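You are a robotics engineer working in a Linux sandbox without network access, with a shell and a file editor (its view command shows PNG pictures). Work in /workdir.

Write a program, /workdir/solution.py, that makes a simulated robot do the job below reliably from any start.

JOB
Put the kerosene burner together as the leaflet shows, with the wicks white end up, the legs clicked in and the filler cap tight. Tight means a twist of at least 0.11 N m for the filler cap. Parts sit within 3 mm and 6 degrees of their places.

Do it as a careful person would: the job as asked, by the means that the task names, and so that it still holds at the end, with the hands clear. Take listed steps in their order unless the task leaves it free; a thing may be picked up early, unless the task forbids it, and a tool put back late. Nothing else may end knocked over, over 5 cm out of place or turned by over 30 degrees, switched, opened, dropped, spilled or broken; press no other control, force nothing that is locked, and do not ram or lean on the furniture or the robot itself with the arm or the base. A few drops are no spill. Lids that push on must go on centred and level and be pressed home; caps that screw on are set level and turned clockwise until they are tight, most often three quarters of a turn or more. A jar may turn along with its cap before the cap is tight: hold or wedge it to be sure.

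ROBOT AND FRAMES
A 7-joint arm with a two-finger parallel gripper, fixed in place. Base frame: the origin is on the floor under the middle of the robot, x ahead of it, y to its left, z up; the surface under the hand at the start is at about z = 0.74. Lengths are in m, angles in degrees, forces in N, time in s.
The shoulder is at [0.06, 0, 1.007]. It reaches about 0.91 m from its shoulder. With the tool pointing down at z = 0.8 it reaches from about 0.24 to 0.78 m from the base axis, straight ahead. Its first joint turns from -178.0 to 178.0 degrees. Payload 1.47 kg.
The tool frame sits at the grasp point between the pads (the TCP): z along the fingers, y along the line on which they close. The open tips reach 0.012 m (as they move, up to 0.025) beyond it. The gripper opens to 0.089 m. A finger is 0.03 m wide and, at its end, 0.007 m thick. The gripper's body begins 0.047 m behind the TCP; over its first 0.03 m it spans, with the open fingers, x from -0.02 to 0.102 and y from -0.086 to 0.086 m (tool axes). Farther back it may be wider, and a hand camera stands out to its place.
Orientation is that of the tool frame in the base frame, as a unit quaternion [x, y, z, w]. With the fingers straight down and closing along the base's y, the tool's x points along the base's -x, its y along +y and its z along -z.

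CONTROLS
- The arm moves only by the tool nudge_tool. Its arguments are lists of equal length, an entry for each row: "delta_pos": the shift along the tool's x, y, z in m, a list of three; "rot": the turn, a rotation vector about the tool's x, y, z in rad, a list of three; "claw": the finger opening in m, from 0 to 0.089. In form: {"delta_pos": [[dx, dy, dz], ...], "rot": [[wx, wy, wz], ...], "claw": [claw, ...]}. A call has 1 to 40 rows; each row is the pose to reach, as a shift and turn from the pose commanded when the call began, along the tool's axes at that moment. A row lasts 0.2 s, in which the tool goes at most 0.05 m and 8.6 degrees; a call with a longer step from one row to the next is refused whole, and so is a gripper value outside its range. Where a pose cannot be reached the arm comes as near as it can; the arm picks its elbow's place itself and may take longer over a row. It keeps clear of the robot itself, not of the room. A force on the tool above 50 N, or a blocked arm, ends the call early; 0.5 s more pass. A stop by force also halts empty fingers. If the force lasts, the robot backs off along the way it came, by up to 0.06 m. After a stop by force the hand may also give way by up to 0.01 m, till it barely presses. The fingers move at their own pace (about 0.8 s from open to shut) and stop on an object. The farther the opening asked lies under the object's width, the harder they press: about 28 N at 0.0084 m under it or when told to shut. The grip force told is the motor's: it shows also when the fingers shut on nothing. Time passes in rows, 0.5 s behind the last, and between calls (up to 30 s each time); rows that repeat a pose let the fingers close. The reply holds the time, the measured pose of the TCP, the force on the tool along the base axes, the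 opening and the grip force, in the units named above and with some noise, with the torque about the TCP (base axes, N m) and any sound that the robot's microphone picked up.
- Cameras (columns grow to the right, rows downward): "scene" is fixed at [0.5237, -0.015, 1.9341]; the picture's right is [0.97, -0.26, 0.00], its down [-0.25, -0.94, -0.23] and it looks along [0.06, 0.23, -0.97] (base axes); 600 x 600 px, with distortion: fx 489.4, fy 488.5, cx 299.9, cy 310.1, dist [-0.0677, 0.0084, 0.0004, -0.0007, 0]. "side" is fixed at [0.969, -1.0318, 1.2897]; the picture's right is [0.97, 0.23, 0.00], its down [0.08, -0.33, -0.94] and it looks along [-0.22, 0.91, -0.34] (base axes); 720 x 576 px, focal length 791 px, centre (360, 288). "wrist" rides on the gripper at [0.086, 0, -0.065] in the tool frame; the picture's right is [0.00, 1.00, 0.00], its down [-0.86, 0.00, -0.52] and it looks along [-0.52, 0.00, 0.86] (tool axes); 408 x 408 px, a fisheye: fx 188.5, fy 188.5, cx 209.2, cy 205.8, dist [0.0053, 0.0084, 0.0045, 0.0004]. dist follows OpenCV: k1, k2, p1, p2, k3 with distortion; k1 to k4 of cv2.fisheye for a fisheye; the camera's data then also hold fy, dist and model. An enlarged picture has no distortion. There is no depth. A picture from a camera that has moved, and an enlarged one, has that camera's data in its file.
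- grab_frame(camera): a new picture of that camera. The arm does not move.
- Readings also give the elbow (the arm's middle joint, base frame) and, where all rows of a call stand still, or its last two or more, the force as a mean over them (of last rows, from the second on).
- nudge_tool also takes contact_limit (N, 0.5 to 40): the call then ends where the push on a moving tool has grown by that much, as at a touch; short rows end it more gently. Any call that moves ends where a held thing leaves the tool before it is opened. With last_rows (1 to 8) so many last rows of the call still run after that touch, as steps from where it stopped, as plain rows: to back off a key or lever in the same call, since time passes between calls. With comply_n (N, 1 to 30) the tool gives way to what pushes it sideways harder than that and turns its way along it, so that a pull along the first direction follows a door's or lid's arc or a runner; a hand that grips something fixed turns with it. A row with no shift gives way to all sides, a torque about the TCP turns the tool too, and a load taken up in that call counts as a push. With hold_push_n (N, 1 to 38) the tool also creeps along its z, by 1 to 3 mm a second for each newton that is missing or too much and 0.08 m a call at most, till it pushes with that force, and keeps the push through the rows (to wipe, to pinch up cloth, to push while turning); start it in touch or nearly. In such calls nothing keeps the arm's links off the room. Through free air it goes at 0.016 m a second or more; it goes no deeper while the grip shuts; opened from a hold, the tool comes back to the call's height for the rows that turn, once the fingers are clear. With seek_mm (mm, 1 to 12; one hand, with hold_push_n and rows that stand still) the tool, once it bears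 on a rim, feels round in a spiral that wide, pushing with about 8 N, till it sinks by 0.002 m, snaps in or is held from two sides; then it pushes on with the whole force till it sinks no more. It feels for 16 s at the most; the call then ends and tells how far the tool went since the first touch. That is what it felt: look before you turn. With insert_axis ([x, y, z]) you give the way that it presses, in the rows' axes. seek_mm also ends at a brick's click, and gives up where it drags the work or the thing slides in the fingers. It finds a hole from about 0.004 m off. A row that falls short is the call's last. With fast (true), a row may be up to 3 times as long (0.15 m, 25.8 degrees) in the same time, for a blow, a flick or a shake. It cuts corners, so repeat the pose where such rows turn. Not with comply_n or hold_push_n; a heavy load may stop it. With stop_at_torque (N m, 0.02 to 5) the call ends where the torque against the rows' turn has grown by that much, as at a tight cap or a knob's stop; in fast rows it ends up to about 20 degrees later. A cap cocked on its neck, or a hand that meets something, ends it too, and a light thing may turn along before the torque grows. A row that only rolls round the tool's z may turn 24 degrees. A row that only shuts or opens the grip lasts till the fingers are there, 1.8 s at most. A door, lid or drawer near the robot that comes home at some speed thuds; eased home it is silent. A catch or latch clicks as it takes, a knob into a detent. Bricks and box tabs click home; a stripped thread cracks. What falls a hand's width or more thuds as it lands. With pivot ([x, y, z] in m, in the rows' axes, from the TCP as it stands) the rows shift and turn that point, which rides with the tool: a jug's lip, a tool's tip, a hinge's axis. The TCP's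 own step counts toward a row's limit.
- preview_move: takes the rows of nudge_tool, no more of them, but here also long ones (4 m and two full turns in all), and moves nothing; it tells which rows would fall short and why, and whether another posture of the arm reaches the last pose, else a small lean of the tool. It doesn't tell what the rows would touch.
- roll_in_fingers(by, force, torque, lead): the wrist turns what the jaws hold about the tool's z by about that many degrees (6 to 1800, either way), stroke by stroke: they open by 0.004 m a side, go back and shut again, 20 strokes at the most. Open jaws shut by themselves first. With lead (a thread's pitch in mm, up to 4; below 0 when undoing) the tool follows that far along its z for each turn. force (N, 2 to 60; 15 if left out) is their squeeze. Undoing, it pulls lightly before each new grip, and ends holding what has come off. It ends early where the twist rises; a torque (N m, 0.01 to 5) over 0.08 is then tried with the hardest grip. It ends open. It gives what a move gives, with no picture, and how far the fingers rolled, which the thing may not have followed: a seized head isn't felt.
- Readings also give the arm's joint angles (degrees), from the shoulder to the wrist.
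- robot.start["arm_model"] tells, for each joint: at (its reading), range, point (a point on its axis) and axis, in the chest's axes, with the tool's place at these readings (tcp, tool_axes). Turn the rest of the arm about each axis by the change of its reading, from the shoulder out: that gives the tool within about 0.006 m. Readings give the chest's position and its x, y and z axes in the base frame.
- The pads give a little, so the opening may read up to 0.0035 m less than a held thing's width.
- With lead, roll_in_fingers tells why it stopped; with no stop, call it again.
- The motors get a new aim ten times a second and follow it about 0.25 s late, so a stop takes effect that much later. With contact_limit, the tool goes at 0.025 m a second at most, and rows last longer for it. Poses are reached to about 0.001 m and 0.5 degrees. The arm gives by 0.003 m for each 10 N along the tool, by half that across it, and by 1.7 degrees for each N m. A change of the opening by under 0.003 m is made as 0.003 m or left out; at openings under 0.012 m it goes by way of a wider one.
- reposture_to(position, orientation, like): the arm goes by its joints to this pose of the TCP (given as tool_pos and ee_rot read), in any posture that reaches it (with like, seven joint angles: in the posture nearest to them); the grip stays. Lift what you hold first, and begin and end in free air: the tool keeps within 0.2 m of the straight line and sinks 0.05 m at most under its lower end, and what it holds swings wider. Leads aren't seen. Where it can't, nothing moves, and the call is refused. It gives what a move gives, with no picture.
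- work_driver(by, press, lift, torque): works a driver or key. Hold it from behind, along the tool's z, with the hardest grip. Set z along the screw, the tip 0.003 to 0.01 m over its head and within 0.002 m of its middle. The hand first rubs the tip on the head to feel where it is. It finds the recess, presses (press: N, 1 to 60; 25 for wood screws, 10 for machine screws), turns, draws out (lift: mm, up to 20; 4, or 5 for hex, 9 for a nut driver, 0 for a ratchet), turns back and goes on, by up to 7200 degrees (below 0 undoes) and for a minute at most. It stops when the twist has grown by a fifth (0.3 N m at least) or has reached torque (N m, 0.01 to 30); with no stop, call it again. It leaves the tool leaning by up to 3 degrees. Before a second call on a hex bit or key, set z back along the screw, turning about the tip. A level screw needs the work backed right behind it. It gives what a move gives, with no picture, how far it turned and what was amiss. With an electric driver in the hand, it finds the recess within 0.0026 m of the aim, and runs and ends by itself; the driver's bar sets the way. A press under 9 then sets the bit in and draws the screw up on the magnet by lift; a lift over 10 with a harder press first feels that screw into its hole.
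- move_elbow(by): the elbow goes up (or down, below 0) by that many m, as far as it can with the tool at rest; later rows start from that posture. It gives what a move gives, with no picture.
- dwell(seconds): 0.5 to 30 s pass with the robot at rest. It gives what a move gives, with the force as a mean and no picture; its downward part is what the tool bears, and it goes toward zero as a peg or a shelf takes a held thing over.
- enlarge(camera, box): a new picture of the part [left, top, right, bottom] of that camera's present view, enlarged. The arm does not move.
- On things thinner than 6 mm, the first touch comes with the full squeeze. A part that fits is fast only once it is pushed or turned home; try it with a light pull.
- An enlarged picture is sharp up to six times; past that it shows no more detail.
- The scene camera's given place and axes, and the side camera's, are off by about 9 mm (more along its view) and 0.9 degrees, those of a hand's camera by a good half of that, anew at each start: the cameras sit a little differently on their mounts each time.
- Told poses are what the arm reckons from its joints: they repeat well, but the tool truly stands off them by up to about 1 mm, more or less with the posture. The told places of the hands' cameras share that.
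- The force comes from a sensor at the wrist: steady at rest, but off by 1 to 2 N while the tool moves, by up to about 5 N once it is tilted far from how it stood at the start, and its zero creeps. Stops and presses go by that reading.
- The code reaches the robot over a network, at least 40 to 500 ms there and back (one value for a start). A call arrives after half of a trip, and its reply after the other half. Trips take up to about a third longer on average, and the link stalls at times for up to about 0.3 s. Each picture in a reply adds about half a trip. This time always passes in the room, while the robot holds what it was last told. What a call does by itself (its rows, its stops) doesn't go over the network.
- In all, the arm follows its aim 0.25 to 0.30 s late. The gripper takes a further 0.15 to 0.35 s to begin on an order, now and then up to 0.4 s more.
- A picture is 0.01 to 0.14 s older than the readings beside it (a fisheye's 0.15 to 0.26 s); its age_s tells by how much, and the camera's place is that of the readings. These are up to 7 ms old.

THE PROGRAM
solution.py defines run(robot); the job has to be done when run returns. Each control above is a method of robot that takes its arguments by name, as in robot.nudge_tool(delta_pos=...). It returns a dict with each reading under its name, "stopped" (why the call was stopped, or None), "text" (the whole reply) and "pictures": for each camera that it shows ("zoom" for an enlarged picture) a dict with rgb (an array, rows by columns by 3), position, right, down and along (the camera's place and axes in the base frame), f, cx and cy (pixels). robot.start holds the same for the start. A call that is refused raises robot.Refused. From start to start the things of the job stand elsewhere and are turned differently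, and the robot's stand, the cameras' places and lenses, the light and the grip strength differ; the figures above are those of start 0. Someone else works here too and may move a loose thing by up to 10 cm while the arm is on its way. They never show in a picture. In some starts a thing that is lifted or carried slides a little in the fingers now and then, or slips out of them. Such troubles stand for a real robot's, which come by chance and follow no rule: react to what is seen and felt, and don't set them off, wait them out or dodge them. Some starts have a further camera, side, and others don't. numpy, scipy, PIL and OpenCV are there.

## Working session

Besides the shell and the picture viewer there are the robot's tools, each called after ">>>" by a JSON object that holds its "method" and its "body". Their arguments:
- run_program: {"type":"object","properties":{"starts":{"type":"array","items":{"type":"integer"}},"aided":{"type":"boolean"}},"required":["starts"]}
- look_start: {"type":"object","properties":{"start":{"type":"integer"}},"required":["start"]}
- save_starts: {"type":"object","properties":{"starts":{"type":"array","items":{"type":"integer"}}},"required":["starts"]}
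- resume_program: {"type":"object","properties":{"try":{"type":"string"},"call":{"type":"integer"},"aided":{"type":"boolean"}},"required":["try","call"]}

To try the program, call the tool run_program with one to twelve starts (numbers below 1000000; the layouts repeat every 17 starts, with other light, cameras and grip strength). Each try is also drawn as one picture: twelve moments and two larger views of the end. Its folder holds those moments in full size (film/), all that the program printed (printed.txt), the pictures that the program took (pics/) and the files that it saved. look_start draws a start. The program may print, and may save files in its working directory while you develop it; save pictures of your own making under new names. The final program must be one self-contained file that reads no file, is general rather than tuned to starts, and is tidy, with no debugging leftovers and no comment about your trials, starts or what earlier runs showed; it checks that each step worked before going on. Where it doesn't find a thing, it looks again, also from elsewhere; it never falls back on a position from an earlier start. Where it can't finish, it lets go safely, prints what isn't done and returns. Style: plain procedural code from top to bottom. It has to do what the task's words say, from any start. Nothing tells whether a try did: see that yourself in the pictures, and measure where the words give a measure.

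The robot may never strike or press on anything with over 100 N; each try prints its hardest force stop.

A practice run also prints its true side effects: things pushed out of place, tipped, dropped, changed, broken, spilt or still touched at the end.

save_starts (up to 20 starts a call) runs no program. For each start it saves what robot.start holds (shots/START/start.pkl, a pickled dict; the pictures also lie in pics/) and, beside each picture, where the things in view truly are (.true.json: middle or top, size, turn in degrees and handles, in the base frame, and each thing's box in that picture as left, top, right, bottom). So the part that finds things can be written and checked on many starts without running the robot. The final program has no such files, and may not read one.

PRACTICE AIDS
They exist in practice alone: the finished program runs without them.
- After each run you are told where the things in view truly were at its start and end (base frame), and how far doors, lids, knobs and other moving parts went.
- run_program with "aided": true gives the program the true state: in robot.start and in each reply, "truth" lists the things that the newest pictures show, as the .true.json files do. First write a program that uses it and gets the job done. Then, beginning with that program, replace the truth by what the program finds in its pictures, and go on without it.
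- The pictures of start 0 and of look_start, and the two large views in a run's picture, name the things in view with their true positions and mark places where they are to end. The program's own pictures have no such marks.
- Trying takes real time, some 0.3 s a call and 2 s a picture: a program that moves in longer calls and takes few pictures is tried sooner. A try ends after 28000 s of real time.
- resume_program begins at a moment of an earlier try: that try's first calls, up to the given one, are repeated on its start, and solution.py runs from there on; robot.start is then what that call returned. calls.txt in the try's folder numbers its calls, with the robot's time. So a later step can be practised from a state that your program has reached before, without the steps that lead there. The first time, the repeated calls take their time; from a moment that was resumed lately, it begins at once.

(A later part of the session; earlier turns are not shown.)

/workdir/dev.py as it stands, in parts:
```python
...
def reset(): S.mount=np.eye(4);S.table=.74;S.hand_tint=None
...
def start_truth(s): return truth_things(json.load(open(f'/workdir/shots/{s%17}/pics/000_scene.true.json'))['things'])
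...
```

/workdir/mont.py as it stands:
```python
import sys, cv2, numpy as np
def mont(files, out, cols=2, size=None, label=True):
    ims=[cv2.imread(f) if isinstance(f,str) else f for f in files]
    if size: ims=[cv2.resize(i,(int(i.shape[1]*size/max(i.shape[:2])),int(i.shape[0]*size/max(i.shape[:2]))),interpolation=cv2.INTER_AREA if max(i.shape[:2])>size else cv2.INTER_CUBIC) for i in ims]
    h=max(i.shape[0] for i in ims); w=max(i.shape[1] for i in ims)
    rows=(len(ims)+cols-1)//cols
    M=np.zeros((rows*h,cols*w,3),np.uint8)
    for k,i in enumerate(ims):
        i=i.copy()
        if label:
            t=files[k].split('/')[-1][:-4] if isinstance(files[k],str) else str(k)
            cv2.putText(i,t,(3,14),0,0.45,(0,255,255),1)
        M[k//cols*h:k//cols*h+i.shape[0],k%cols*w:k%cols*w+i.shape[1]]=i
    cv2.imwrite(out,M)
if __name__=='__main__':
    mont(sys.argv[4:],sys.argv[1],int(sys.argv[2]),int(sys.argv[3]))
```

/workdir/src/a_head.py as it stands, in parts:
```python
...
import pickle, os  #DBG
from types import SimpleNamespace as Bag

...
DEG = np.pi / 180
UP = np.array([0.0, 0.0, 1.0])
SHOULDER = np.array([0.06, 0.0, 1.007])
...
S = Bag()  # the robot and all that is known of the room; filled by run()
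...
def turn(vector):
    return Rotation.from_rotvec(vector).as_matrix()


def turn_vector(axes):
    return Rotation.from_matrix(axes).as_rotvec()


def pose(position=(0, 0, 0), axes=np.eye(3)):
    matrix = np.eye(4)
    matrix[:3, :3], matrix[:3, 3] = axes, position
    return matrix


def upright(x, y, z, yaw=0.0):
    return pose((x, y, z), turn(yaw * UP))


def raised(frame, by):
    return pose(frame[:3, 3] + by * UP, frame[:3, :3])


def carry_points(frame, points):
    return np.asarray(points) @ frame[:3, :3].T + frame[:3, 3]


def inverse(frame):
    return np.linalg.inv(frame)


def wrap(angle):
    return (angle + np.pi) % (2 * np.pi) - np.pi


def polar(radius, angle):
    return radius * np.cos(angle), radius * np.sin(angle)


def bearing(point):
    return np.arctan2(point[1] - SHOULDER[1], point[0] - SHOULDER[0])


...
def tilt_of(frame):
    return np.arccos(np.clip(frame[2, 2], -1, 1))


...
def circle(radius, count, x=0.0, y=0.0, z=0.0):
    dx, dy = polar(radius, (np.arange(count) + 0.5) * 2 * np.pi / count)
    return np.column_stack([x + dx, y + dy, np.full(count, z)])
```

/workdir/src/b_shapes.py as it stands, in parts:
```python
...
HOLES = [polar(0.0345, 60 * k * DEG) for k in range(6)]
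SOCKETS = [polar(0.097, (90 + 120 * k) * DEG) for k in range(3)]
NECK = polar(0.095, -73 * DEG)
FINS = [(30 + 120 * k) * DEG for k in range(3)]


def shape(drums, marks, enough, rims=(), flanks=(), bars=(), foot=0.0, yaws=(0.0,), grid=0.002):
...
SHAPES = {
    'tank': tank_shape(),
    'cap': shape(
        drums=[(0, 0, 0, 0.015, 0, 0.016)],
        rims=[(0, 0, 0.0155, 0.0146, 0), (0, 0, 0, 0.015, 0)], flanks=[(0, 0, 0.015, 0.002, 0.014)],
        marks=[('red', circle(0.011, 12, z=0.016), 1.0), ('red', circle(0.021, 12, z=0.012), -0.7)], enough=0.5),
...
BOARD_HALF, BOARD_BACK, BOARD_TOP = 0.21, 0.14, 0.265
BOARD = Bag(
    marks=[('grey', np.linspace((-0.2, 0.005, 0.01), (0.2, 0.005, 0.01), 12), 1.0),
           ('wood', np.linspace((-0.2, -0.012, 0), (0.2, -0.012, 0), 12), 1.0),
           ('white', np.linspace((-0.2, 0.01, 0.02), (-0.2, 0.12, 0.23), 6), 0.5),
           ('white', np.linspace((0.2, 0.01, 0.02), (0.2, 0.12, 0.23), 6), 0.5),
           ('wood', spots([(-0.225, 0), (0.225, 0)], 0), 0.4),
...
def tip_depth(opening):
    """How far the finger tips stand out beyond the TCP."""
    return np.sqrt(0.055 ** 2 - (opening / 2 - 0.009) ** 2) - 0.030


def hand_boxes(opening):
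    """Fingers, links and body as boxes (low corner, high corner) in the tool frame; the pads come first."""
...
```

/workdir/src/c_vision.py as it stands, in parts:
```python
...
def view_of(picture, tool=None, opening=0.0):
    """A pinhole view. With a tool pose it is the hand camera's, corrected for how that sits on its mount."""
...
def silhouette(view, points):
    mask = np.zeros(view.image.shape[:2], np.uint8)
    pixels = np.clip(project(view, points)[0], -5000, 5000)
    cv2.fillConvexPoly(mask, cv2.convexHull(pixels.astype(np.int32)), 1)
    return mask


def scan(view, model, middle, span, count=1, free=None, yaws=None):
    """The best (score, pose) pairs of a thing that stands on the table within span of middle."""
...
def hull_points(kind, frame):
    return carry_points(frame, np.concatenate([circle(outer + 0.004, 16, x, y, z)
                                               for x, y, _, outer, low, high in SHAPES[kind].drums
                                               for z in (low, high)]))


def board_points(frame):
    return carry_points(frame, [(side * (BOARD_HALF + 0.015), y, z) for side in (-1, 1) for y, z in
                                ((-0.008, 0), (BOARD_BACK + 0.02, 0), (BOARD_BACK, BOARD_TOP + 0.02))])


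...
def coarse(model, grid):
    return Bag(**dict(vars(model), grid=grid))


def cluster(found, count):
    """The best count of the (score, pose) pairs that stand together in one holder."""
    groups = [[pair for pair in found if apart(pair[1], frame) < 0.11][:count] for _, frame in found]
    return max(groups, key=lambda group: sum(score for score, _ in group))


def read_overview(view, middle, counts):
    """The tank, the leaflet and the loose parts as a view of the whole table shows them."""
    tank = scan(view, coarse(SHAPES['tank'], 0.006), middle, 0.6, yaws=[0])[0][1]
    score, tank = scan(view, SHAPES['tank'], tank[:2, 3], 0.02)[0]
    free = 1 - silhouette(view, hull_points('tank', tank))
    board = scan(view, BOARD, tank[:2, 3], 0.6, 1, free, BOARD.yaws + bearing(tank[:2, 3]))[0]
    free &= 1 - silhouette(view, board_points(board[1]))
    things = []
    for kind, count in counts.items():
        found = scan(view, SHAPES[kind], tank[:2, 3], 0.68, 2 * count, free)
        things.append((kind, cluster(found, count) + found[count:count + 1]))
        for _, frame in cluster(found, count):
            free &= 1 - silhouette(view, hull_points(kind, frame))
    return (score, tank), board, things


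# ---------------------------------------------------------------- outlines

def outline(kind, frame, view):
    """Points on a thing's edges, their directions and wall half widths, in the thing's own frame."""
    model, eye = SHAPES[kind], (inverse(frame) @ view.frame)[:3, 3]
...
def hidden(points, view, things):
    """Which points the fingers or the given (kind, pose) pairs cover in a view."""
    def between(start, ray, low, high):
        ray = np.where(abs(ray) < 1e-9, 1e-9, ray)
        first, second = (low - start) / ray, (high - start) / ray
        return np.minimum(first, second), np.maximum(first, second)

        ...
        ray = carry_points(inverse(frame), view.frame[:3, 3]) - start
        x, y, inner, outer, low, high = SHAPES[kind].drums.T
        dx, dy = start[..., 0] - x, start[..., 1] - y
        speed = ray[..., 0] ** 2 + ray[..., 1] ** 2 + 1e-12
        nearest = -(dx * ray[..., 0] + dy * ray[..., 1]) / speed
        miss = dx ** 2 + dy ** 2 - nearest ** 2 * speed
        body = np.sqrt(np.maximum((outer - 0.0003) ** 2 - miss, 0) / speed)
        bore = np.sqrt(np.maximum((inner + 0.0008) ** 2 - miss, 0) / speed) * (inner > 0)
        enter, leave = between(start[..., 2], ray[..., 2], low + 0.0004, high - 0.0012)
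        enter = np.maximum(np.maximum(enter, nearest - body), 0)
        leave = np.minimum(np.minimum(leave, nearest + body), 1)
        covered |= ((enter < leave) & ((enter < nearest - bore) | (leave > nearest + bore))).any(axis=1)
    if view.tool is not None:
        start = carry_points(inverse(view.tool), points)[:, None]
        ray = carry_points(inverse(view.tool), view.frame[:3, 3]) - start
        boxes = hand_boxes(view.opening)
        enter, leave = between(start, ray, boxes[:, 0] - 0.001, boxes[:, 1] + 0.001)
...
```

View /workdir/v/a.png

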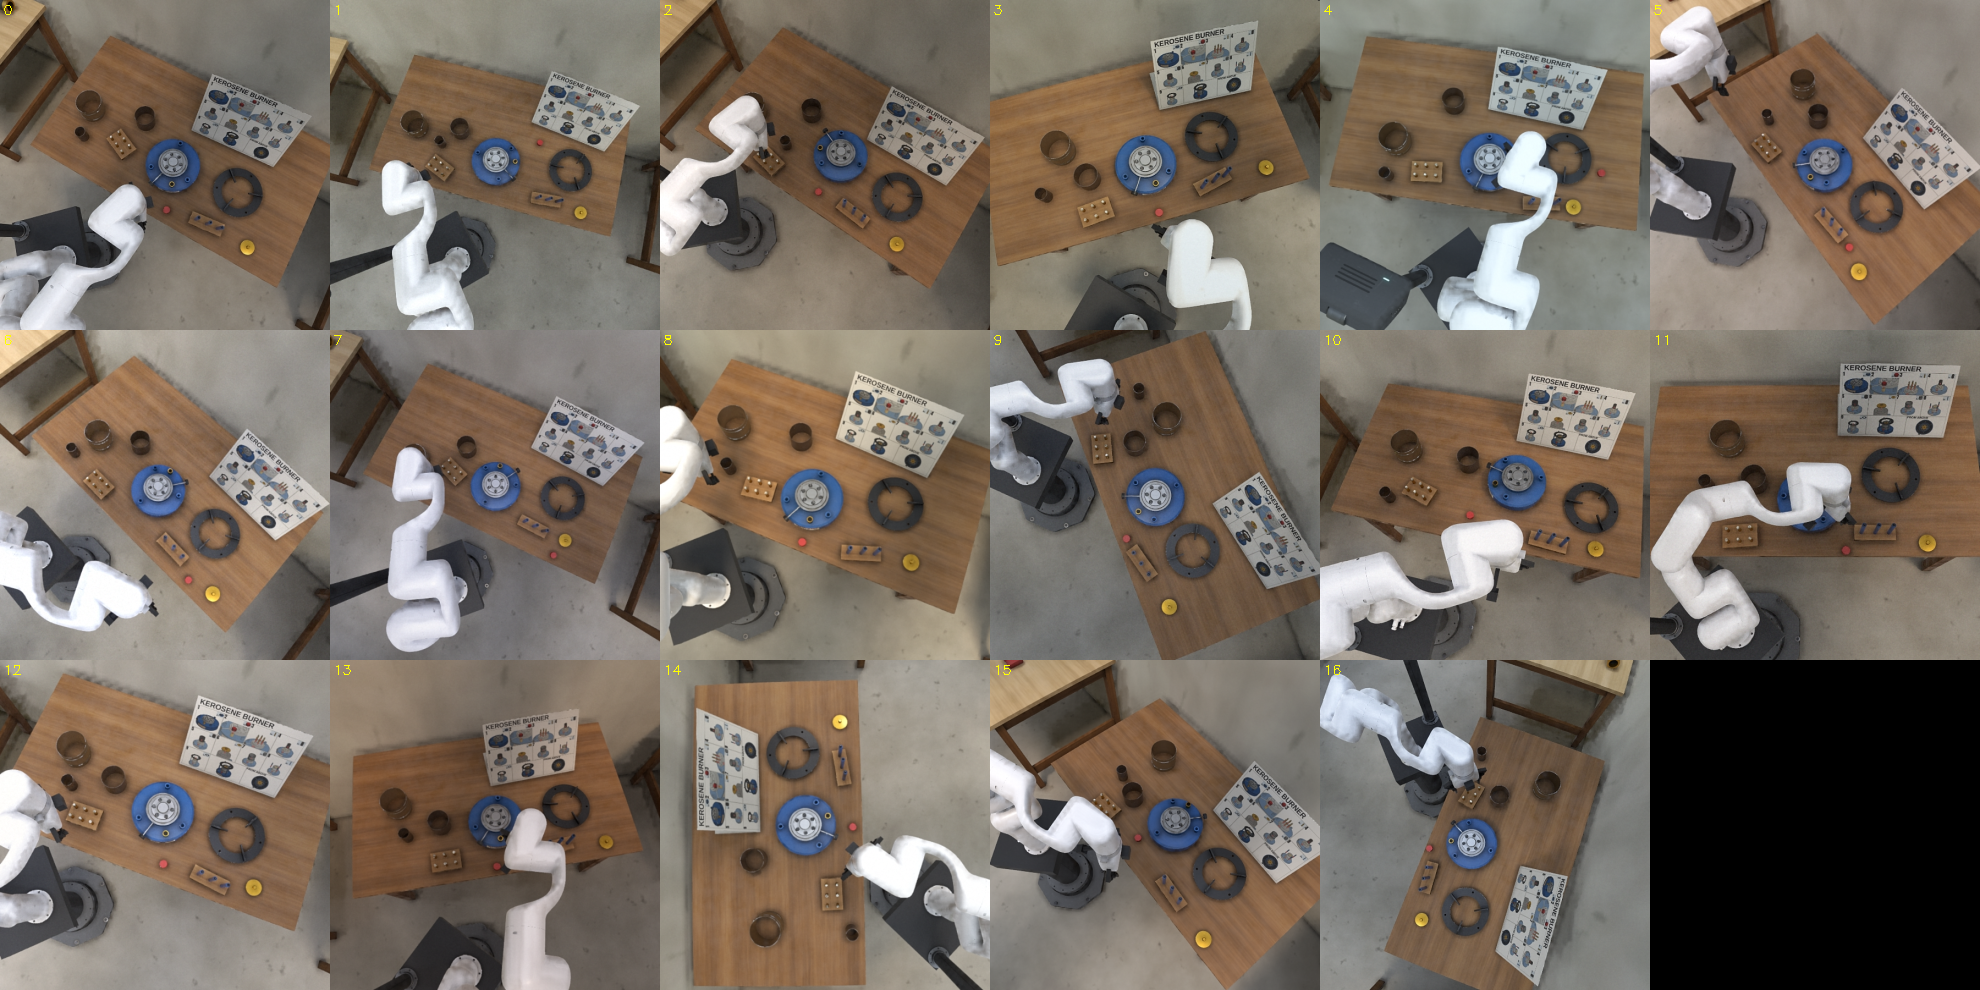

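```bash
cd /workdir && python3 - <<'E'
import re
s=open('src/c_vision.py').read()
old=s[s.index('def read_overview'):s.index('# ---------------------------------------------------------------- outlines')]
new='''def read_overview(view, middle, counts):
    """The tank, the leaflet and the loose parts, as (kind, pose) pairs, that a view of the whole table shows."""
    tank = scan(view, coarse(SHAPES['tank'], 0.006), middle, 0.6, yaws=[0])[0][1]
    score, tank = scan(view, SHAPES['tank'], tank[:2, 3], 0.02)[0]
    if score < SHAPES['tank'].enough:
        return None, None, []
    free = 1 - silhouette(view, hull_points('tank', tank))
    board = scan(view, BOARD, tank[:2, 3], 0.6, 1, free, BOARD.yaws + bearing(tank[:2, 3]))[0][1]
    free &= 1 - silhouette(view, board_points(board))
    things = []
    for kind, count in counts.items():
        found = scan(view, SHAPES[kind], tank[:2, 3], 0.68, 2 * count, free) if count else []
        for score, frame in cluster(found, count):
            if score > 0.6 * SHAPES[kind].enough:
                things.append((kind, frame))
                free &= 1 - silhouette(view, hull_points(kind, frame))
    return tank, board, things


'''
s=s.replace(old,new).replace("return max(groups, key=lambda group: sum(score for score, _ in group))","return max(groups, key=lambda group: sum(score for score, _ in group), default=[])")
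open('src/c_vision.py','w').write(s)
E
cat > src/d_motion.py <<'E'


# ---------------------------------------------------------------- the arm and the room

OPEN = 0.089
LEAST_SPARE = 0.008


def hand_axes(heading, lean=0.0):
    """Fingers down and the camera's side towards heading; lean lifts that side."""
    return turn(heading * UP) @ np.diag([1.0, -1.0, -1.0]) @ turn((0, lean, 0))


def heading_of(tool):
    return np.arctan2(tool[0, 1], -tool[1, 1])


def swivel(tool):
    """The hand's heading against the arm's; the last joint takes it up."""
    return wrap(heading_of(tool) - bearing(tool[:3, 3]))


def wrist_of(tool):
    """The middle of the wrist joint in the tool frame, and the way from there to the shoulder."""
    way = tool[:3, :3].T @ (SHOULDER - tool[:3, 3]) + 0.2468 * UP
    offset = 0.076 * np.array([way[0], way[1], 0]) / np.hypot(way[0], way[1])
    return offset - 0.2468 * UP, way - offset


def spare(tool):
    """How much farther the arm could stretch."""
    return 0.649 - np.linalg.norm(wrist_of(tool)[1])


@lru_cache
def hand_points(opening):
    """Points all over the hand and its camera, in the tool frame."""
    points = []
    for low, high in [*hand_boxes(opening), np.array([(0.025, -0.02, -0.12), (0.104, 0.02, -0.05)])]:
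        counts = (high - low) / (0.006 if high[2] > -0.03 else 0.011)
        grid = np.stack(np.meshgrid(*map(np.linspace, low, high, counts.astype(int) + 2)), axis=-1).reshape(-1, 3)
        points.append(grid[((grid == low) | (grid == high)).any(axis=1)])
    return np.concatenate(points)


def body_points(tool, opening):
    """The hand and the wrist as balls: their middles and radii."""
    wrist, way = wrist_of(tool)
    side = np.cross(UP, wrist) / 0.076 * 0.04
    balls = np.array([-0.18 * UP, -0.24 * UP, wrist + side, wrist - side])
    hand = hand_points(round(opening, 3))
    return carry_points(tool, np.concatenate([hand, balls])), np.repeat([0, 0.05], [len(hand), len(balls)])


def fitted_things():
    return [('tank', S.tank)] + [(kind, S.tank @ seat) for kind, seat in S.fitted]


def things_but(part=None):
    return fitted_things() + [(thing.kind, thing.frame) for thing in S.loose if thing is not part]


def pillars(things):
    """Things as upright tubes (x, y, inner radius, outer radius, top), with the holders of wicks and legs."""
    rows = []
    for kind, frame in things:
        for x, y, inner, outer, low, high in SHAPES[kind].drums:
            ends = carry_points(frame, np.linspace((x, y, low), (x, y, high), 1 if tilt_of(frame) < 0.1 else 6)[::-1])
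            if tilt_of(frame) < 0.1:
                rows.append((*ends[0, :2], inner, outer, frame[2, 3] + high))
            else:
                rows += [(*end[:2], 0, outer, end[2] + outer * np.sin(tilt_of(frame))) for end in ends]
        if in_holder(kind, frame):
            rows.append((*frame[:2, 3], 0, 0.034, S.table + HOLDER_TOP))
    return np.array(rows)


def in_holder(kind, frame):
    return SHAPES[kind].foot > 0 and tilt_of(frame) < 0.3 and frame[2, 3] < S.table + HOLDER_TOP


def gaps(points, radii, tubes):
    """The least distance between the balls and each of the tubes."""
    low = points[:, 2] - radii < tubes[:, 4].max() + 0.03
    if not low.any():
        return np.full(len(tubes), 0.03)
    points, radii = points[low, None], radii[low, None]
    out = np.hypot(points[..., 0] - tubes[:, 0], points[..., 1] - tubes[:, 1])
    aside = np.maximum(out - tubes[:, 3], np.where(tubes[:, 2] > 0, tubes[:, 2] - out, -1))
    above = points[..., 2] - tubes[:, 4]
    gap = np.hypot(np.maximum(aside, 0), np.maximum(above, 0)) + np.minimum(np.maximum(aside, above), 0)
    return (gap - radii).min(axis=0)


def board_gap(points, radii=0.0):
    x, y, z = carry_points(inverse(S.board), points).T
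    face = (z * BOARD_BACK - y * BOARD_TOP) / np.hypot(BOARD_BACK, BOARD_TOP)
    return (np.max([abs(x) - BOARD_HALF, face, z - BOARD_TOP], axis=0) - radii).min()


def load_points(tool, load):
    """The hand's points and those of the load (kind, pose in the tool frame), if there is one."""
    points = carry_points(tool, hand_points(0.03))
    return points if load is None else np.concatenate([points, hull_points(load[0], tool @ load[1])])


def overhead(tool, load=None):
    """The same pose at the height at which hand and load pass over everything on the table."""
    tallest = max(S.table + 0.12, pillars(things_but())[:, 4].max())
    return raised(tool, tallest + 0.02 - load_points(tool, load)[:, 2].min())


def drawn_in(tool, load=None):
    """The pose drawn towards the shoulder till it is within reach and clear of the leaflet."""
    tool = tool.copy()
    while spare(tool) < LEAST_SPARE - 0.001 or board_gap(load_points(tool, load)) < 0.02:
        if np.linalg.norm(tool[:2, 3] - SHOULDER[:2]) < 0.3:
            break
        tool[:2, 3] -= polar(0.004, bearing(tool[:3, 3]))
    return tool


# ---------------------------------------------------------------- moving

def note(reply):
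    S.reply = reply
    S.at = pose(reply['tool_pos'], Rotation.from_quat(reply['ee_rot']).as_matrix())


def between(start, goal, share):
    change = turn_vector(start[:3, :3].T @ goal[:3, :3])
    return pose(start[:3, 3] + share * (goal[:3, 3] - start[:3, 3]), start[:3, :3] @ turn(share * change))


def line(start, goal, step=0.045, swing=8 * DEG):
    """Even rows from one pose to another."""
    change = inverse(start) @ goal
    count = int(max(np.linalg.norm(change[:3, 3]) / step, np.linalg.norm(turn_vector(change[:3, :3])) / swing)) + 1
    return [between(start, goal, (k + 1) / count) for k in range(count)]


def eased(count):
    return (1 - np.cos(np.linspace(0, np.pi, count + 1)[1:])) / 2


def glide(start, goal):
    """Rows from one pose to another that start and end gently."""
    return [between(start, goal, share) for share in eased(len(line(start, goal, 0.022, 5 * DEG)) + 1)]


def follow(path, claw=None, **options):
    """Takes the tool through the poses, one a row; tells whether it was stopped on the way."""
    S.claw = S.claw if claw is None else claw
    path = [row for start, goal in zip([S.aim] + path, path) for row in line(start, goal)]
    for first in range(0, len(path), 40):
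        part = path[first:first + 40]
        rows = [inverse(S.aim) @ goal for goal in part]
        note(S.robot.nudge_tool(delta_pos=[row[:3, 3].tolist() for row in rows],
                                rot=[turn_vector(row[:3, :3]).tolist() for row in rows],
                                claw=[float(S.claw)] * len(rows), **options))
        if S.reply['stopped']:
            way = [between(start, goal, share) for start, goal in zip([S.aim] + part, part)
                   for share in np.linspace(0, 1, 20)]
            S.aim = min(way, key=lambda point: np.linalg.norm((point - S.at)[:3] * (0.05, 0.05, 0.05, 1)))
            if np.linalg.norm(S.aim[:3, 3] - S.at[:3, 3]) > 0.004:
                S.aim = S.at.copy()
            say('stopped', S.reply['stopped'][:70])  #DBG
            return True
        S.aim = part[-1]
    return False


def move(goal, claw=None):
    """A straight move through free air that comes to rest."""
    return follow(glide(S.aim, goal) + [goal], claw)


def feel(goal, limit, step=0.004):
    """A slow straight move that ends at a touch; tells whether there was one."""
    return follow(line(S.aim, goal, step, 2 * DEG) + [goal], contact_limit=limit)


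def set_fingers(opening):
    follow([S.aim] * 2, opening)


def travel(goal, claw=None):
    """Up, round the shoulder over everything on the table, and down to the goal."""
    start, end = (max(tool, overhead(tool, S.load), key=lambda frame: frame[2, 3]) for tool in (S.aim, goal))
    if start is not S.aim and S.aim[2, 3] < start[2, 3] - 0.002:
        move(drawn_in(start, S.load) if spare(start) < LEAST_SPARE - 0.001 else start)
    first, last = (np.array([np.linalg.norm(tool[:2, 3] - SHOULDER[:2]), bearing(tool[:3, 3]), tool[2, 3],
                             swivel(tool), *turn_vector(hand_axes(heading_of(tool)).T @ tool[:3, :3])])
                   for tool in (S.aim, end))
    change = last - first
    count = max(np.linalg.norm(change[:3] * (1, max(first[0], last[0]), 1)) / 0.025,
                np.hypot(change[1] + change[3], np.linalg.norm(change[4:])) / (5 * DEG))
    path = []
    for share in eased(int(count) + 2):
        radius, angle, height, spin, *tilt = first + share * change
        place = SHOULDER[:2] + polar(radius, angle)
        path.append(drawn_in(pose((*place, height), hand_axes(angle + spin) @ turn(tilt)), S.load))
    return follow(path + glide(path[-1], goal) + [goal], claw)


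def jump(goal):
    """Goes by the joints to a pose in free air, elbow up; this also sets the commanded pose anew."""
    like = np.degrees([bearing(goal[:3, 3]), 0, 0, 80 * DEG, 0, 80 * DEG, -swivel(goal)])
    joints = S.reply['joint angles']
    if abs(joints[2]) < 30:
        like[1::2] = joints[1::2]
    try:
        note(S.robot.reposture_to(position=goal[:3, 3].tolist(), like=like.tolist(),
                                  orientation=Rotation.from_matrix(goal[:3, :3]).as_quat().tolist()))
    except S.robot.Refused as refusal:  #DBG
        say('refused', refusal)  #DBG
        return False  #DBG
    except S.robot.Refused:
        return False
    S.aim = S.at.copy() if S.reply['stopped'] else goal
    return not S.reply['stopped']


def look(points):
    """An enlarged view from the hand camera that takes in the points."""
    lens = S.robot.start['pictures']['wrist']
    local = carry_points(inverse(S.at @ S.camera @ S.mount), points)
    flat = np.clip(local[:, :2] / np.maximum(local[:, 2:], 0.02), -1.3, 1.3)
    half = max(np.ptp(flat, axis=0).max() / 2, 0.19)
    corners = (flat.max(axis=0) + flat.min(axis=0)) / 2 + half * np.array([(-1, -1), (1, -1), (1, 1), (-1, 1)])
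    slope = np.linalg.norm(corners, axis=1, keepdims=True) + 1e-9
    u, v = ((lens['cx'], lens['cy']) + lens['f'] * corners * np.arctan(slope) / slope).T
    box = np.clip([u[0] + u[3], v[0] + v[1], u[1] + u[2], v[2] + v[3]], 0, 2 * len(lens['rgb'])) / 2
    reply = S.robot.enlarge(camera='wrist', box=[int(edge) for edge in box])
    keep_shot(reply)  #DBG
    return view_of(reply['pictures']['zoom'], S.at, S.reply['finger_gap'])
E
cat > src/e_plan.py <<'E'


# ---------------------------------------------------------------- choosing a grip
# width: what the fingers read on the part; depth: how far below its top the finger tips go;
# wall: radius at which a wall is pinched; wide, release: openings to take it and to let it go;
# entry, seat: the height of its foot over the tank's as it meets its place, and when it is home

def handling(width, depth, wide, release, entry, seat, wall=0.0):
    return Bag(width=width, depth=depth, wide=wide, release=release, entry=entry, seat=seat, wall=wall)


HANDLING = {
    'cap': handling(0.0304, 0.011, 0.046, 0.039, 0.078, 0.0715),
    'wick': handling(0.012, 0.021, 0.026, 0.020, 0.090, 0.066),
    'inner': handling(0.048, 0.025, 0.066, 0.058, 0.097, 0.090),
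    'outer': handling(0.0052, 0.022, 0.022, 0.013, 0.090, 0.084, wall=0.0447),
    'spreader': handling(0.014, 0.011, 0.032, 0.024, 0.160, 0.154),
    'jacket': handling(0.0044, 0.0125, 0.022, 0.013, 0.084, 0.078, wall=0.0575),
    'leg': handling(0.0148, 0.040, 0.031, 0.026, 0.075, 0.062),
    'ring': handling(0.006, 0.018, 0.024, 0.018, 0.197, 0.1853),
}
SPINS = np.arange(0, 360, 7.5) * DEG


def hold_at(point, heading, lean, width, shift):
    """The tool pose whose finger tips' edge runs through a point, shift behind the middle of that edge."""
    axes = hand_axes(heading, lean)
    return pose(point + axes @ (shift, 0, -tip_depth(width)), axes)


def holds(kind):
    """The ways to hold a part, as (cost, tool pose in the part's frame), cheapest first."""
    grip, found = HANDLING[kind], []
    height = SHAPES[kind].height - grip.depth
    for lean in np.arange(0, 56, 5) * DEG:
        cost, shift = lean / (10 * DEG), grip.depth * np.sin(lean) / 2
        if kind == 'ring':
            for radius, extra in ((0.058, 0), (0.07, 1.5), (0.085, 4)):
                point = np.array([*polar(radius, FINS[0]), height + 0.0155 * np.sin(lean)])
                found += [(cost + extra + other, hold_at(point, FINS[0] + side, lean, grip.width, 0))
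                          for side, other in ((np.pi, 0), (0, 0.5))]
        elif grip.wall:
            found += [(cost, hold_at(np.array([0, side, height]), 0, lean, grip.width, shift))
                      for side in (grip.wall, -grip.wall)]
        else:
            shift = min(0.013, lean * 0.03) if kind in ('cap', 'spreader') else shift
            found.append((cost, hold_at(height * UP, 0, lean, grip.width, shift)))
    return sorted(found, key=lambda pair: pair[0])


def spun(kind, frame):
    """The poses that are the same as this one to a part."""
    return [frame @ upright(0, 0, 0, spin) for spin in (np.radians([0, 120, 240]) if kind == 'ring' else SPINS)]


def reach_cost(tools):
    """How awkward the poses are for the arm."""
    slack, twist = min(map(spare, tools)), max(abs(swivel(tool)) for tool in tools)
    if slack < LEAST_SPARE or twist > 160 * DEG:
        return np.inf
    return (twist / (120 * DEG)) ** 2 + max(0, 0.025 - slack) / 0.012


def crowding_cost(tool, opening, tubes):
    """How near the hand comes to other things; over 30 where it would touch one."""
    points, radii = body_points(tool, opening)
    if (points[:, 2] - radii).min() < S.table + 0.001:
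        return np.inf
    gap = np.append(gaps(points, radii, tubes), board_gap(points, radii) - 0.015)
    return (np.maximum(0, 1 - gap / 0.012) ** 2).sum() * 4 + 30 * (gap.min() < 0)


def best_spin(kind, frame, hold, opening, things, bound=np.inf):
    """The cheapest (cost, pose of the part) for the hand to be at a part with this hold."""
    lift = overhead(frame @ hold, (kind, inverse(hold)))[2, 3] - (frame @ hold)[2, 3]
    options = [(reach_cost([part @ hold, raised(part @ hold, lift)]), part) for part in spun(kind, frame)]
    tubes, best = pillars(things), (np.inf, None)
    for cost, part in sorted(options, key=lambda pair: pair[0]):
        if cost >= min(bound, best[0]):
            break
        eye = Bag(frame=raised(part @ hold, 0.03) @ S.camera, tool=None)
        cost += crowding_cost(part @ hold, opening, tubes)
        cost += 2 * hidden(carry_points(part, circle(SHAPES[kind].radius, 6, z=0.02)), eye, things).mean()
        if cost < best[0]:
            best = cost, part
    return best


def plan(parts, seat):
    """The cheapest way to take one of the parts and to set it on its seat."""
    best = Bag(cost=np.inf)
    kind = parts[0].kind
    for cost, hold in holds(kind):
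        if cost >= best.cost:
            break
        putting, end = best_spin(kind, S.tank @ seat, hold, HANDLING[kind].release, things_but(), best.cost - cost)
        for part in parts if cost + putting < best.cost else ():
            taking, start = best_spin(kind, part.frame, hold, HANDLING[kind].wide, things_but(part),
                                      best.cost - cost - putting)
            if cost + putting + taking < best.cost:
                best = Bag(cost=cost + putting + taking, part=part, hold=hold, start=start,
                           seat=inverse(S.tank) @ end)
    return best


def seats():
    """The parts and their poses on the tank, in the leaflet's order."""
    sockets = sorted(SOCKETS, key=lambda xy: -np.linalg.norm(carry_points(S.tank, (*xy, 0)) - SHOULDER))
    places = ([('cap', NECK)] + [('wick', hole) for hole in HOLES]
              + [(kind, (0, 0)) for kind in ('inner', 'outer', 'spreader', 'jacket')]
              + [('leg', socket) for socket in sockets] + [('ring', (0, 0))])
    return [(kind, upright(*place, HANDLING[kind].seat)) for kind, place in places]
E
python3 - <<'E'
s=open('/workdir/src/a_head.py').read()
s=s.replace("from types import SimpleNamespace as Bag","from functools import lru_cache\nfrom types import SimpleNamespace as Bag")
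open('/workdir/src/a_head.py','w').write(s)
s=open('/workdir/src/b_shapes.py').read()
s=s.replace("FINS = [(30 + 120 * k) * DEG for k in range(3)]\n","FINS = [(30 + 120 * k) * DEG for k in range(3)]\nHOLDER_TOP = 0.019\n")
open('/workdir/src/b_shapes.py','w').write(s)
s=open('/workdir/src/c_vision.py').read()
s=s.replace("def between(start, ray, low, high)","def slab(start, ray, low, high)").replace("= between(start","= slab(start")
open('/workdir/src/c_vision.py','w').write(s)
E
cat > t_plan.py <<'E'
from dev import *
import sys,os
def scene_pic(s):
    c=dict(pickle.load(open(f'shots/{s}/start.pkl','rb'))['pictures']['scene']);K=np.array([[c['f'],0,c['cx']-.5],[0,c['fy'],c['cy']-.5],[0,0,1]]);K2=np.array([[2*c['f'],0,2*c['cx']-.5],[0,2*c['f'],2*c['cy']-.5],[0,0,1]])
    c.update(rgb=cv2.remap(c['rgb'],*cv2.initUndistortRectifyMap(K,c['dist'],None,K2,(1200,1200),cv2.CV_32FC1),cv2.INTER_CUBIC),f=2*c['f'],cx=2*c['cx'],cy=2*c['cy']);return c
B=pickle.load(open('boards.pkl','rb')) if os.path.exists('boards.pkl') else {}
def world(s):
    reset();tr=start_truth(s);S.tank=dict(tr)['tank']
    if s not in B:
        v=view_of(scene_pic(s));B[s]=scan(v,BOARD,S.tank[:2,3],.6,1,None,BOARD.yaws+bearing(S.tank[:2,3]))[0][1];pickle.dump(B,open('boards.pkl','wb'))
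    S.board=B[s];S.loose=[Bag(kind=k,frame=T) for k,T in tr if k!='tank'];S.fitted=[];S.load=None
    S.camera=pose((.086,0,-.065),np.array([[0,1,0],[-.856,0,-.517],[-.517,0,.856]]).T)
if __name__=='__main__':
  for s in map(int,sys.argv[1:]):
    world(s);o=f'{s}:';t0=time.time()
    for kind,seat in seats():
        parts=[p for p in S.loose if p.kind==kind]
        if not parts:o+=f' {kind} none';continue
        p=plan(parts,seat)
        if p.cost==np.inf:o+=f' {kind} INF'
        else:
            a,b=p.start@p.hold,S.tank@p.seat@p.hold
            o+=f' {kind[:3]} {p.cost:.1f}'+(f' L{np.arccos(-p.hold[2,2])/DEG:.0f}' if p.hold[2,2]>-.999 else '')+(f'({swivel(a)/DEG:.0f},{swivel(b)/DEG:.0f})' if kind!='wick' else '')
            parts=[p.part]
        S.loose=[q for q in S.loose if q is not parts[0]];S.fitted.append((kind,seat))
    print(o,f'{time.time()-t0:.0f}s')
E
python3 t_plan.py 0 1 2 3 4 5 6 7 8 9 10 11 12 13 14 15 16
python3 - <<'E'
import pickle
print({(tuple(s['arm_model']['point'][1]),tuple(s['chest position'])) for s in (pickle.load(open(f'/workdir/shots/{i}/start.pkl','rb')) for i in range(37))})
E
```

```text
0: cap 0.5(-0,35) wic 4.2 wic 4.8 wic 4.6 wic 4.4 wic 4.6 wic 5.5 inn 0.0(-2,-2) out 5.0 L15(-11,2) spr 4.1 L30(-3,-2) jac 7.3 L5(-61,4) leg 2.0 L20(-0,2) leg 0.6 L5(-3,-0) leg 1.5 L15(2,-14) rin 3.1 L30(30,32) 9s
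1: cap 1.9 L15(2,-37) wic 4.0 wic 4.6 wic 4.4 wic 4.5 wic 4.5 wic 5.5 inn 0.0(3,-1) out 3.4(-8,3) spr 1.0(-2,-1) jac 37.2 L15(14,-0) leg 0.0(1,3) leg 0.0(-3,-12) leg 0.0(-3,-3) rin 1.8 L15(-55,-36) 10s
2: cap 0.4(-0,-33) wic 4.1 wic 4.5 wic 4.4 wic 4.9 wic 4.6 wic 5.7 inn 0.0(3,4) out 3.4(3,-1) spr 4.6 L35(-2,4) jac 4.6(1,-2) leg 1.2 L10(-0,3) leg 1.2 L10(3,4) leg 0.0(-3,-26) rin 6.4 L50(-6,3) 10s
3: cap 0.4(-9,17) wic 4.4 wic 4.6 wic 4.7 wic 4.5 wic 4.6 wic 5.6 inn 0.0(-1,-3) out 3.4(1,1) spr 4.6 L35(1,-3) jac 37.9 L20(25,-1) leg 2.0 L20(-0,3) leg 0.0(2,-9) leg 0.6 L5(-3,-3) rin 4.2 L40(48,14) 11s
4: cap 0.8 L5(-3,16) wic 4.4 wic 4.5 wic 4.8 wic 4.4 wic 4.5 wic 5.7 inn 0.0(2,-3) out 6.3 L25(-3,2) spr 1.0(15,-3) jac 5.3(-81,3) leg 0.0(-4,3) leg 0.0(-9,-8) leg 0.0(0,-14) rin 0.1(29,5) 12s
5: cap 1.9(-37,22) wic 4.4 wic 4.6 wic 4.7 wic 4.5 wic 4.6 wic 5.6 inn 0.0(-2,1) out 3.5(25,4) spr 3.0 L15(-0,1) jac 37.9 L20(17,3) leg 1.0 L10(-0,-1) leg 0.0(3,-4) leg 0.4(-1,1) rin 2.1 L20(37,18) 13s
6: cap 0.8 L5(1,6) wic 4.5 wic 4.5 wic 4.8 wic 4.4 wic 4.5 wic 5.7 inn 0.0(-1,2) out 3.6(-55,-9) spr 3.5 L25(-4,2) jac 4.6(1,-3) leg 1.0 L10(-1,1) leg 0.8 L5(-1,1) leg 0.0(3,-19) rin 2.8 L25(38,-56) 10s
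7: cap 0.4(3,-3) wic 4.4 wic 4.4 wic 4.8 wic 4.4 wic 4.4 wic 5.8 inn 0.0(2,-1) out 4.0 L5(-36,-4) spr 1.0(0,-1) jac 4.7(36,-0) leg 0.0(-8,-1) leg 0.0(-13,-7) leg 0.0(4,19) rin 0.3(32,56) 10s
8: cap 0.9(3,34) wic 4.3 wic 4.6 wic 4.7 wic 4.4 wic 4.6 wic 5.5 inn 0.0(-3,3) out 3.7(63,-2) spr 3.2 L20(3,3) jac 4.9(61,-3) leg 0.0(-1,-1) leg 0.0(-2,7) leg 0.0(3,3) rin 1.9 L15(33,29) 13s
9: cap 0.9(5,47) wic 4.2 wic 4.7 wic 4.5 wic 4.5 wic 4.7 wic 5.5 inn 0.0(2,1) out 3.4(-3,-4) spr 5.1 L40(12,1) jac 4.6(4,3) leg 0.5 L5(-2,3) leg 0.0(-3,10) leg 1.5 L15(-0,-3) rin 3.3 L30(50,43) 11s
10: cap 0.4(-3,-25) wic 4.1 wic 4.4 wic 5.9 L5 wic 5.5 L5 wic 4.5 wic 5.8 inn 0.0(-2,3) out 3.4(-3,-1) spr 3.2 L20(1,3) jac 4.7(-30,-23) leg 2.0 L20(1,1) leg 1.5 L15(-2,3) leg 0.0(2,-18) rin 7.4 L55(18,10) 9s
11: cap 0.4(-21,-26) wic 4.1 wic 4.5 wic 4.5 wic 4.8 wic 4.5 wic 5.7 inn 0.0(1,-2) out 3.4(1,2) spr 3.2 L20(-1,-2) jac 6.4(-81,-4) leg 0.0(1,-2) leg 0.0(-2,10) leg 0.5 L5(-3,15) rin 5.2 L45(2,54) 11s
12: cap 0.5(-0,51) wic 4.2 wic 4.7 wic 4.6 wic 4.4 wic 4.8 wic 5.5 inn 0.0(-2,-3) out 3.4(2,0) spr 5.7 L45(28,-3) jac 4.6(4,-1) leg 1.2 L10(1,-1) leg 0.5 L5(-2,-9) leg 2.0 L20(3,1) rin 7.0 L55(21,-17) 10s
13: cap 0.4(-14,9) wic 4.5 wic 4.6 wic 4.8 wic 4.5 wic 4.6 wic 5.7 inn 0.0(0,-2) out 3.4(-2,1) spr 4.6 L35(-1,-2) jac 38.2 L25(-13,3) leg 2.0 L20(-1,-3) leg 0.0(4,-9) leg 1.5 L15(2,20) ring INF 10s
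14: cap 0.5(-16,41) wic 4.2 wic 4.6 wic 4.7 wic 4.4 wic 4.7 wic 5.5 inn 0.0(-3,4) out 6.3 L25(0,0) spr 6.1 L45(2,4) jac 6.4(-80,1) leg 2.0 L20(1,-1) leg 1.5 L15(3,12) leg 2.5 L25(-2,-16) ring INF 13s
15: cap 0.9 L5(2,23) wic 4.3 wic 4.6 wic 4.6 wic 4.4 wic 4.6 wic 5.6 inn 0.0(-2,-1) out 3.4(2,2) spr 4.8 L35(2,-1) jac 7.3 L5(59,1) leg 1.8 L15(0,3) leg 0.5 L5(3,-10) leg 1.5 L15(-2,11) rin 5.8 L50(-0,27) 11s
16: cap 0.5(22,42) wic 4.3 wic 4.6 wic 4.6 wic 4.4 wic 4.6 wic 5.5 inn 0.0(-2,-3) out 3.4(2,-0) spr 5.5 L40(15,-3) jac 37.1 L10(-42,2) leg 0.9 L5(-2,-1) leg 0.0(3,14) leg 1.5 L15(-1,-8) rin 3.1 L30(20,38) 12s
{((0.06, 0.0, 0.0), (0.0003, 0.0001, 1.0069)), ((0.06, 0.0, 0.0), (-0.0001, -0.0002, 1.007)), ((0.06, 0.0, 0.0), (0.0002, -0.0, 1.007)), ((0.06, 0.0, 0.0), (0.0, 0.0001, 1.007)), ((0.06, 0.0, 0.0), (-0.0, 0.0001, 1.0071)), ((0.06, 0.0, 0.0), (0.0002, -0.0, 1.0069)), ((0.06, 0.0, 0.0), (0.0, 0.0002, 1.0071)), ((0.06, 0.0, 0.0), (0.0001, -0.0001, 1.007)), ((0.06, 0.0, 0.0), (-0.0001, -0.0001, 1.007)), ((0.06, 0.0, 0.0), (0.0001, 0.0, 1.007)), ((0.06, 0.0, 0.0), (-0.0, -0.0001, 1.0068)), ((0.06, 0.0, 0.0), (0.0001, 0.0001, 1.0069)), ((0.06, 0.0, 0.0), (0.0001, 0.0, 1.0071)), ((0.06, 0.0, 0.0), (0.0001, -0.0, 1.0069)), ((0.06, 0.0, 0.0), (-0.0, -0.0002, 1.0071)), ((0.06, 0.0, 0.0), (-0.0001, -0.0, 1.0069)), ((0.06, 0.0, 0.0), (-0.0002, -0.0, 1.0071)), ((0.06, 0.0, 0.0), (-0.0, -0.0001, 1.0072)), ((0.06, 0.0, 0.0), (-0.0001, 0.0001, 1.0069)), ((0.06, 0.0, 0.0), (0.0, -0.0, 1.0069)), ((0.06, 0.0, 0.0), (0.0001, 0.0001, 1.0071)), ((0.06, 0.0, 0.0), (0.0, -0.0001, 1.0071)), ((0.06, 0.0, 0.0), (-0.0001, 0.0001, 1.0068)), ((0.06, 0.0, 0.0), (0.0, -0.0, 1.007)), ((0.06, 0.0, 0.0), (-0.0001, -0.0, 1.0071))}
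```

```bash
cd /workdir && python3 - <<'E'
from dev import *
ims=[]
L=pickle.load(open('runs/005_start7/log.pkl','rb'))
for i,l in enumerate(L):
    if 'ring' in l['tag'] or l['tag'] in('hand',): ims.append(cv2.cvtColor((255*(l['pic']['rgb']/255)**.55).astype(np.uint8),cv2.COLOR_RGB2BGR));print(i,l['tag'])
for s in (0,3):
    L=pickle.load(open(f'runs/007_start{s}/log.pkl','rb'))
    ims+=[cv2.cvtColor((255*(l['pic']['rgb']/255)**.55).astype(np.uint8),cv2.COLOR_RGB2BGR) for l in L if l['tag']=='pot ring near']
mont(ims[:1]+ims[2:],'v/a.png',4,480)
E
```

```text
0 hand
1 hand
2 hand
50 ring pre
51 ring held0
52 ring held
53 ring hover
54 ring on
```

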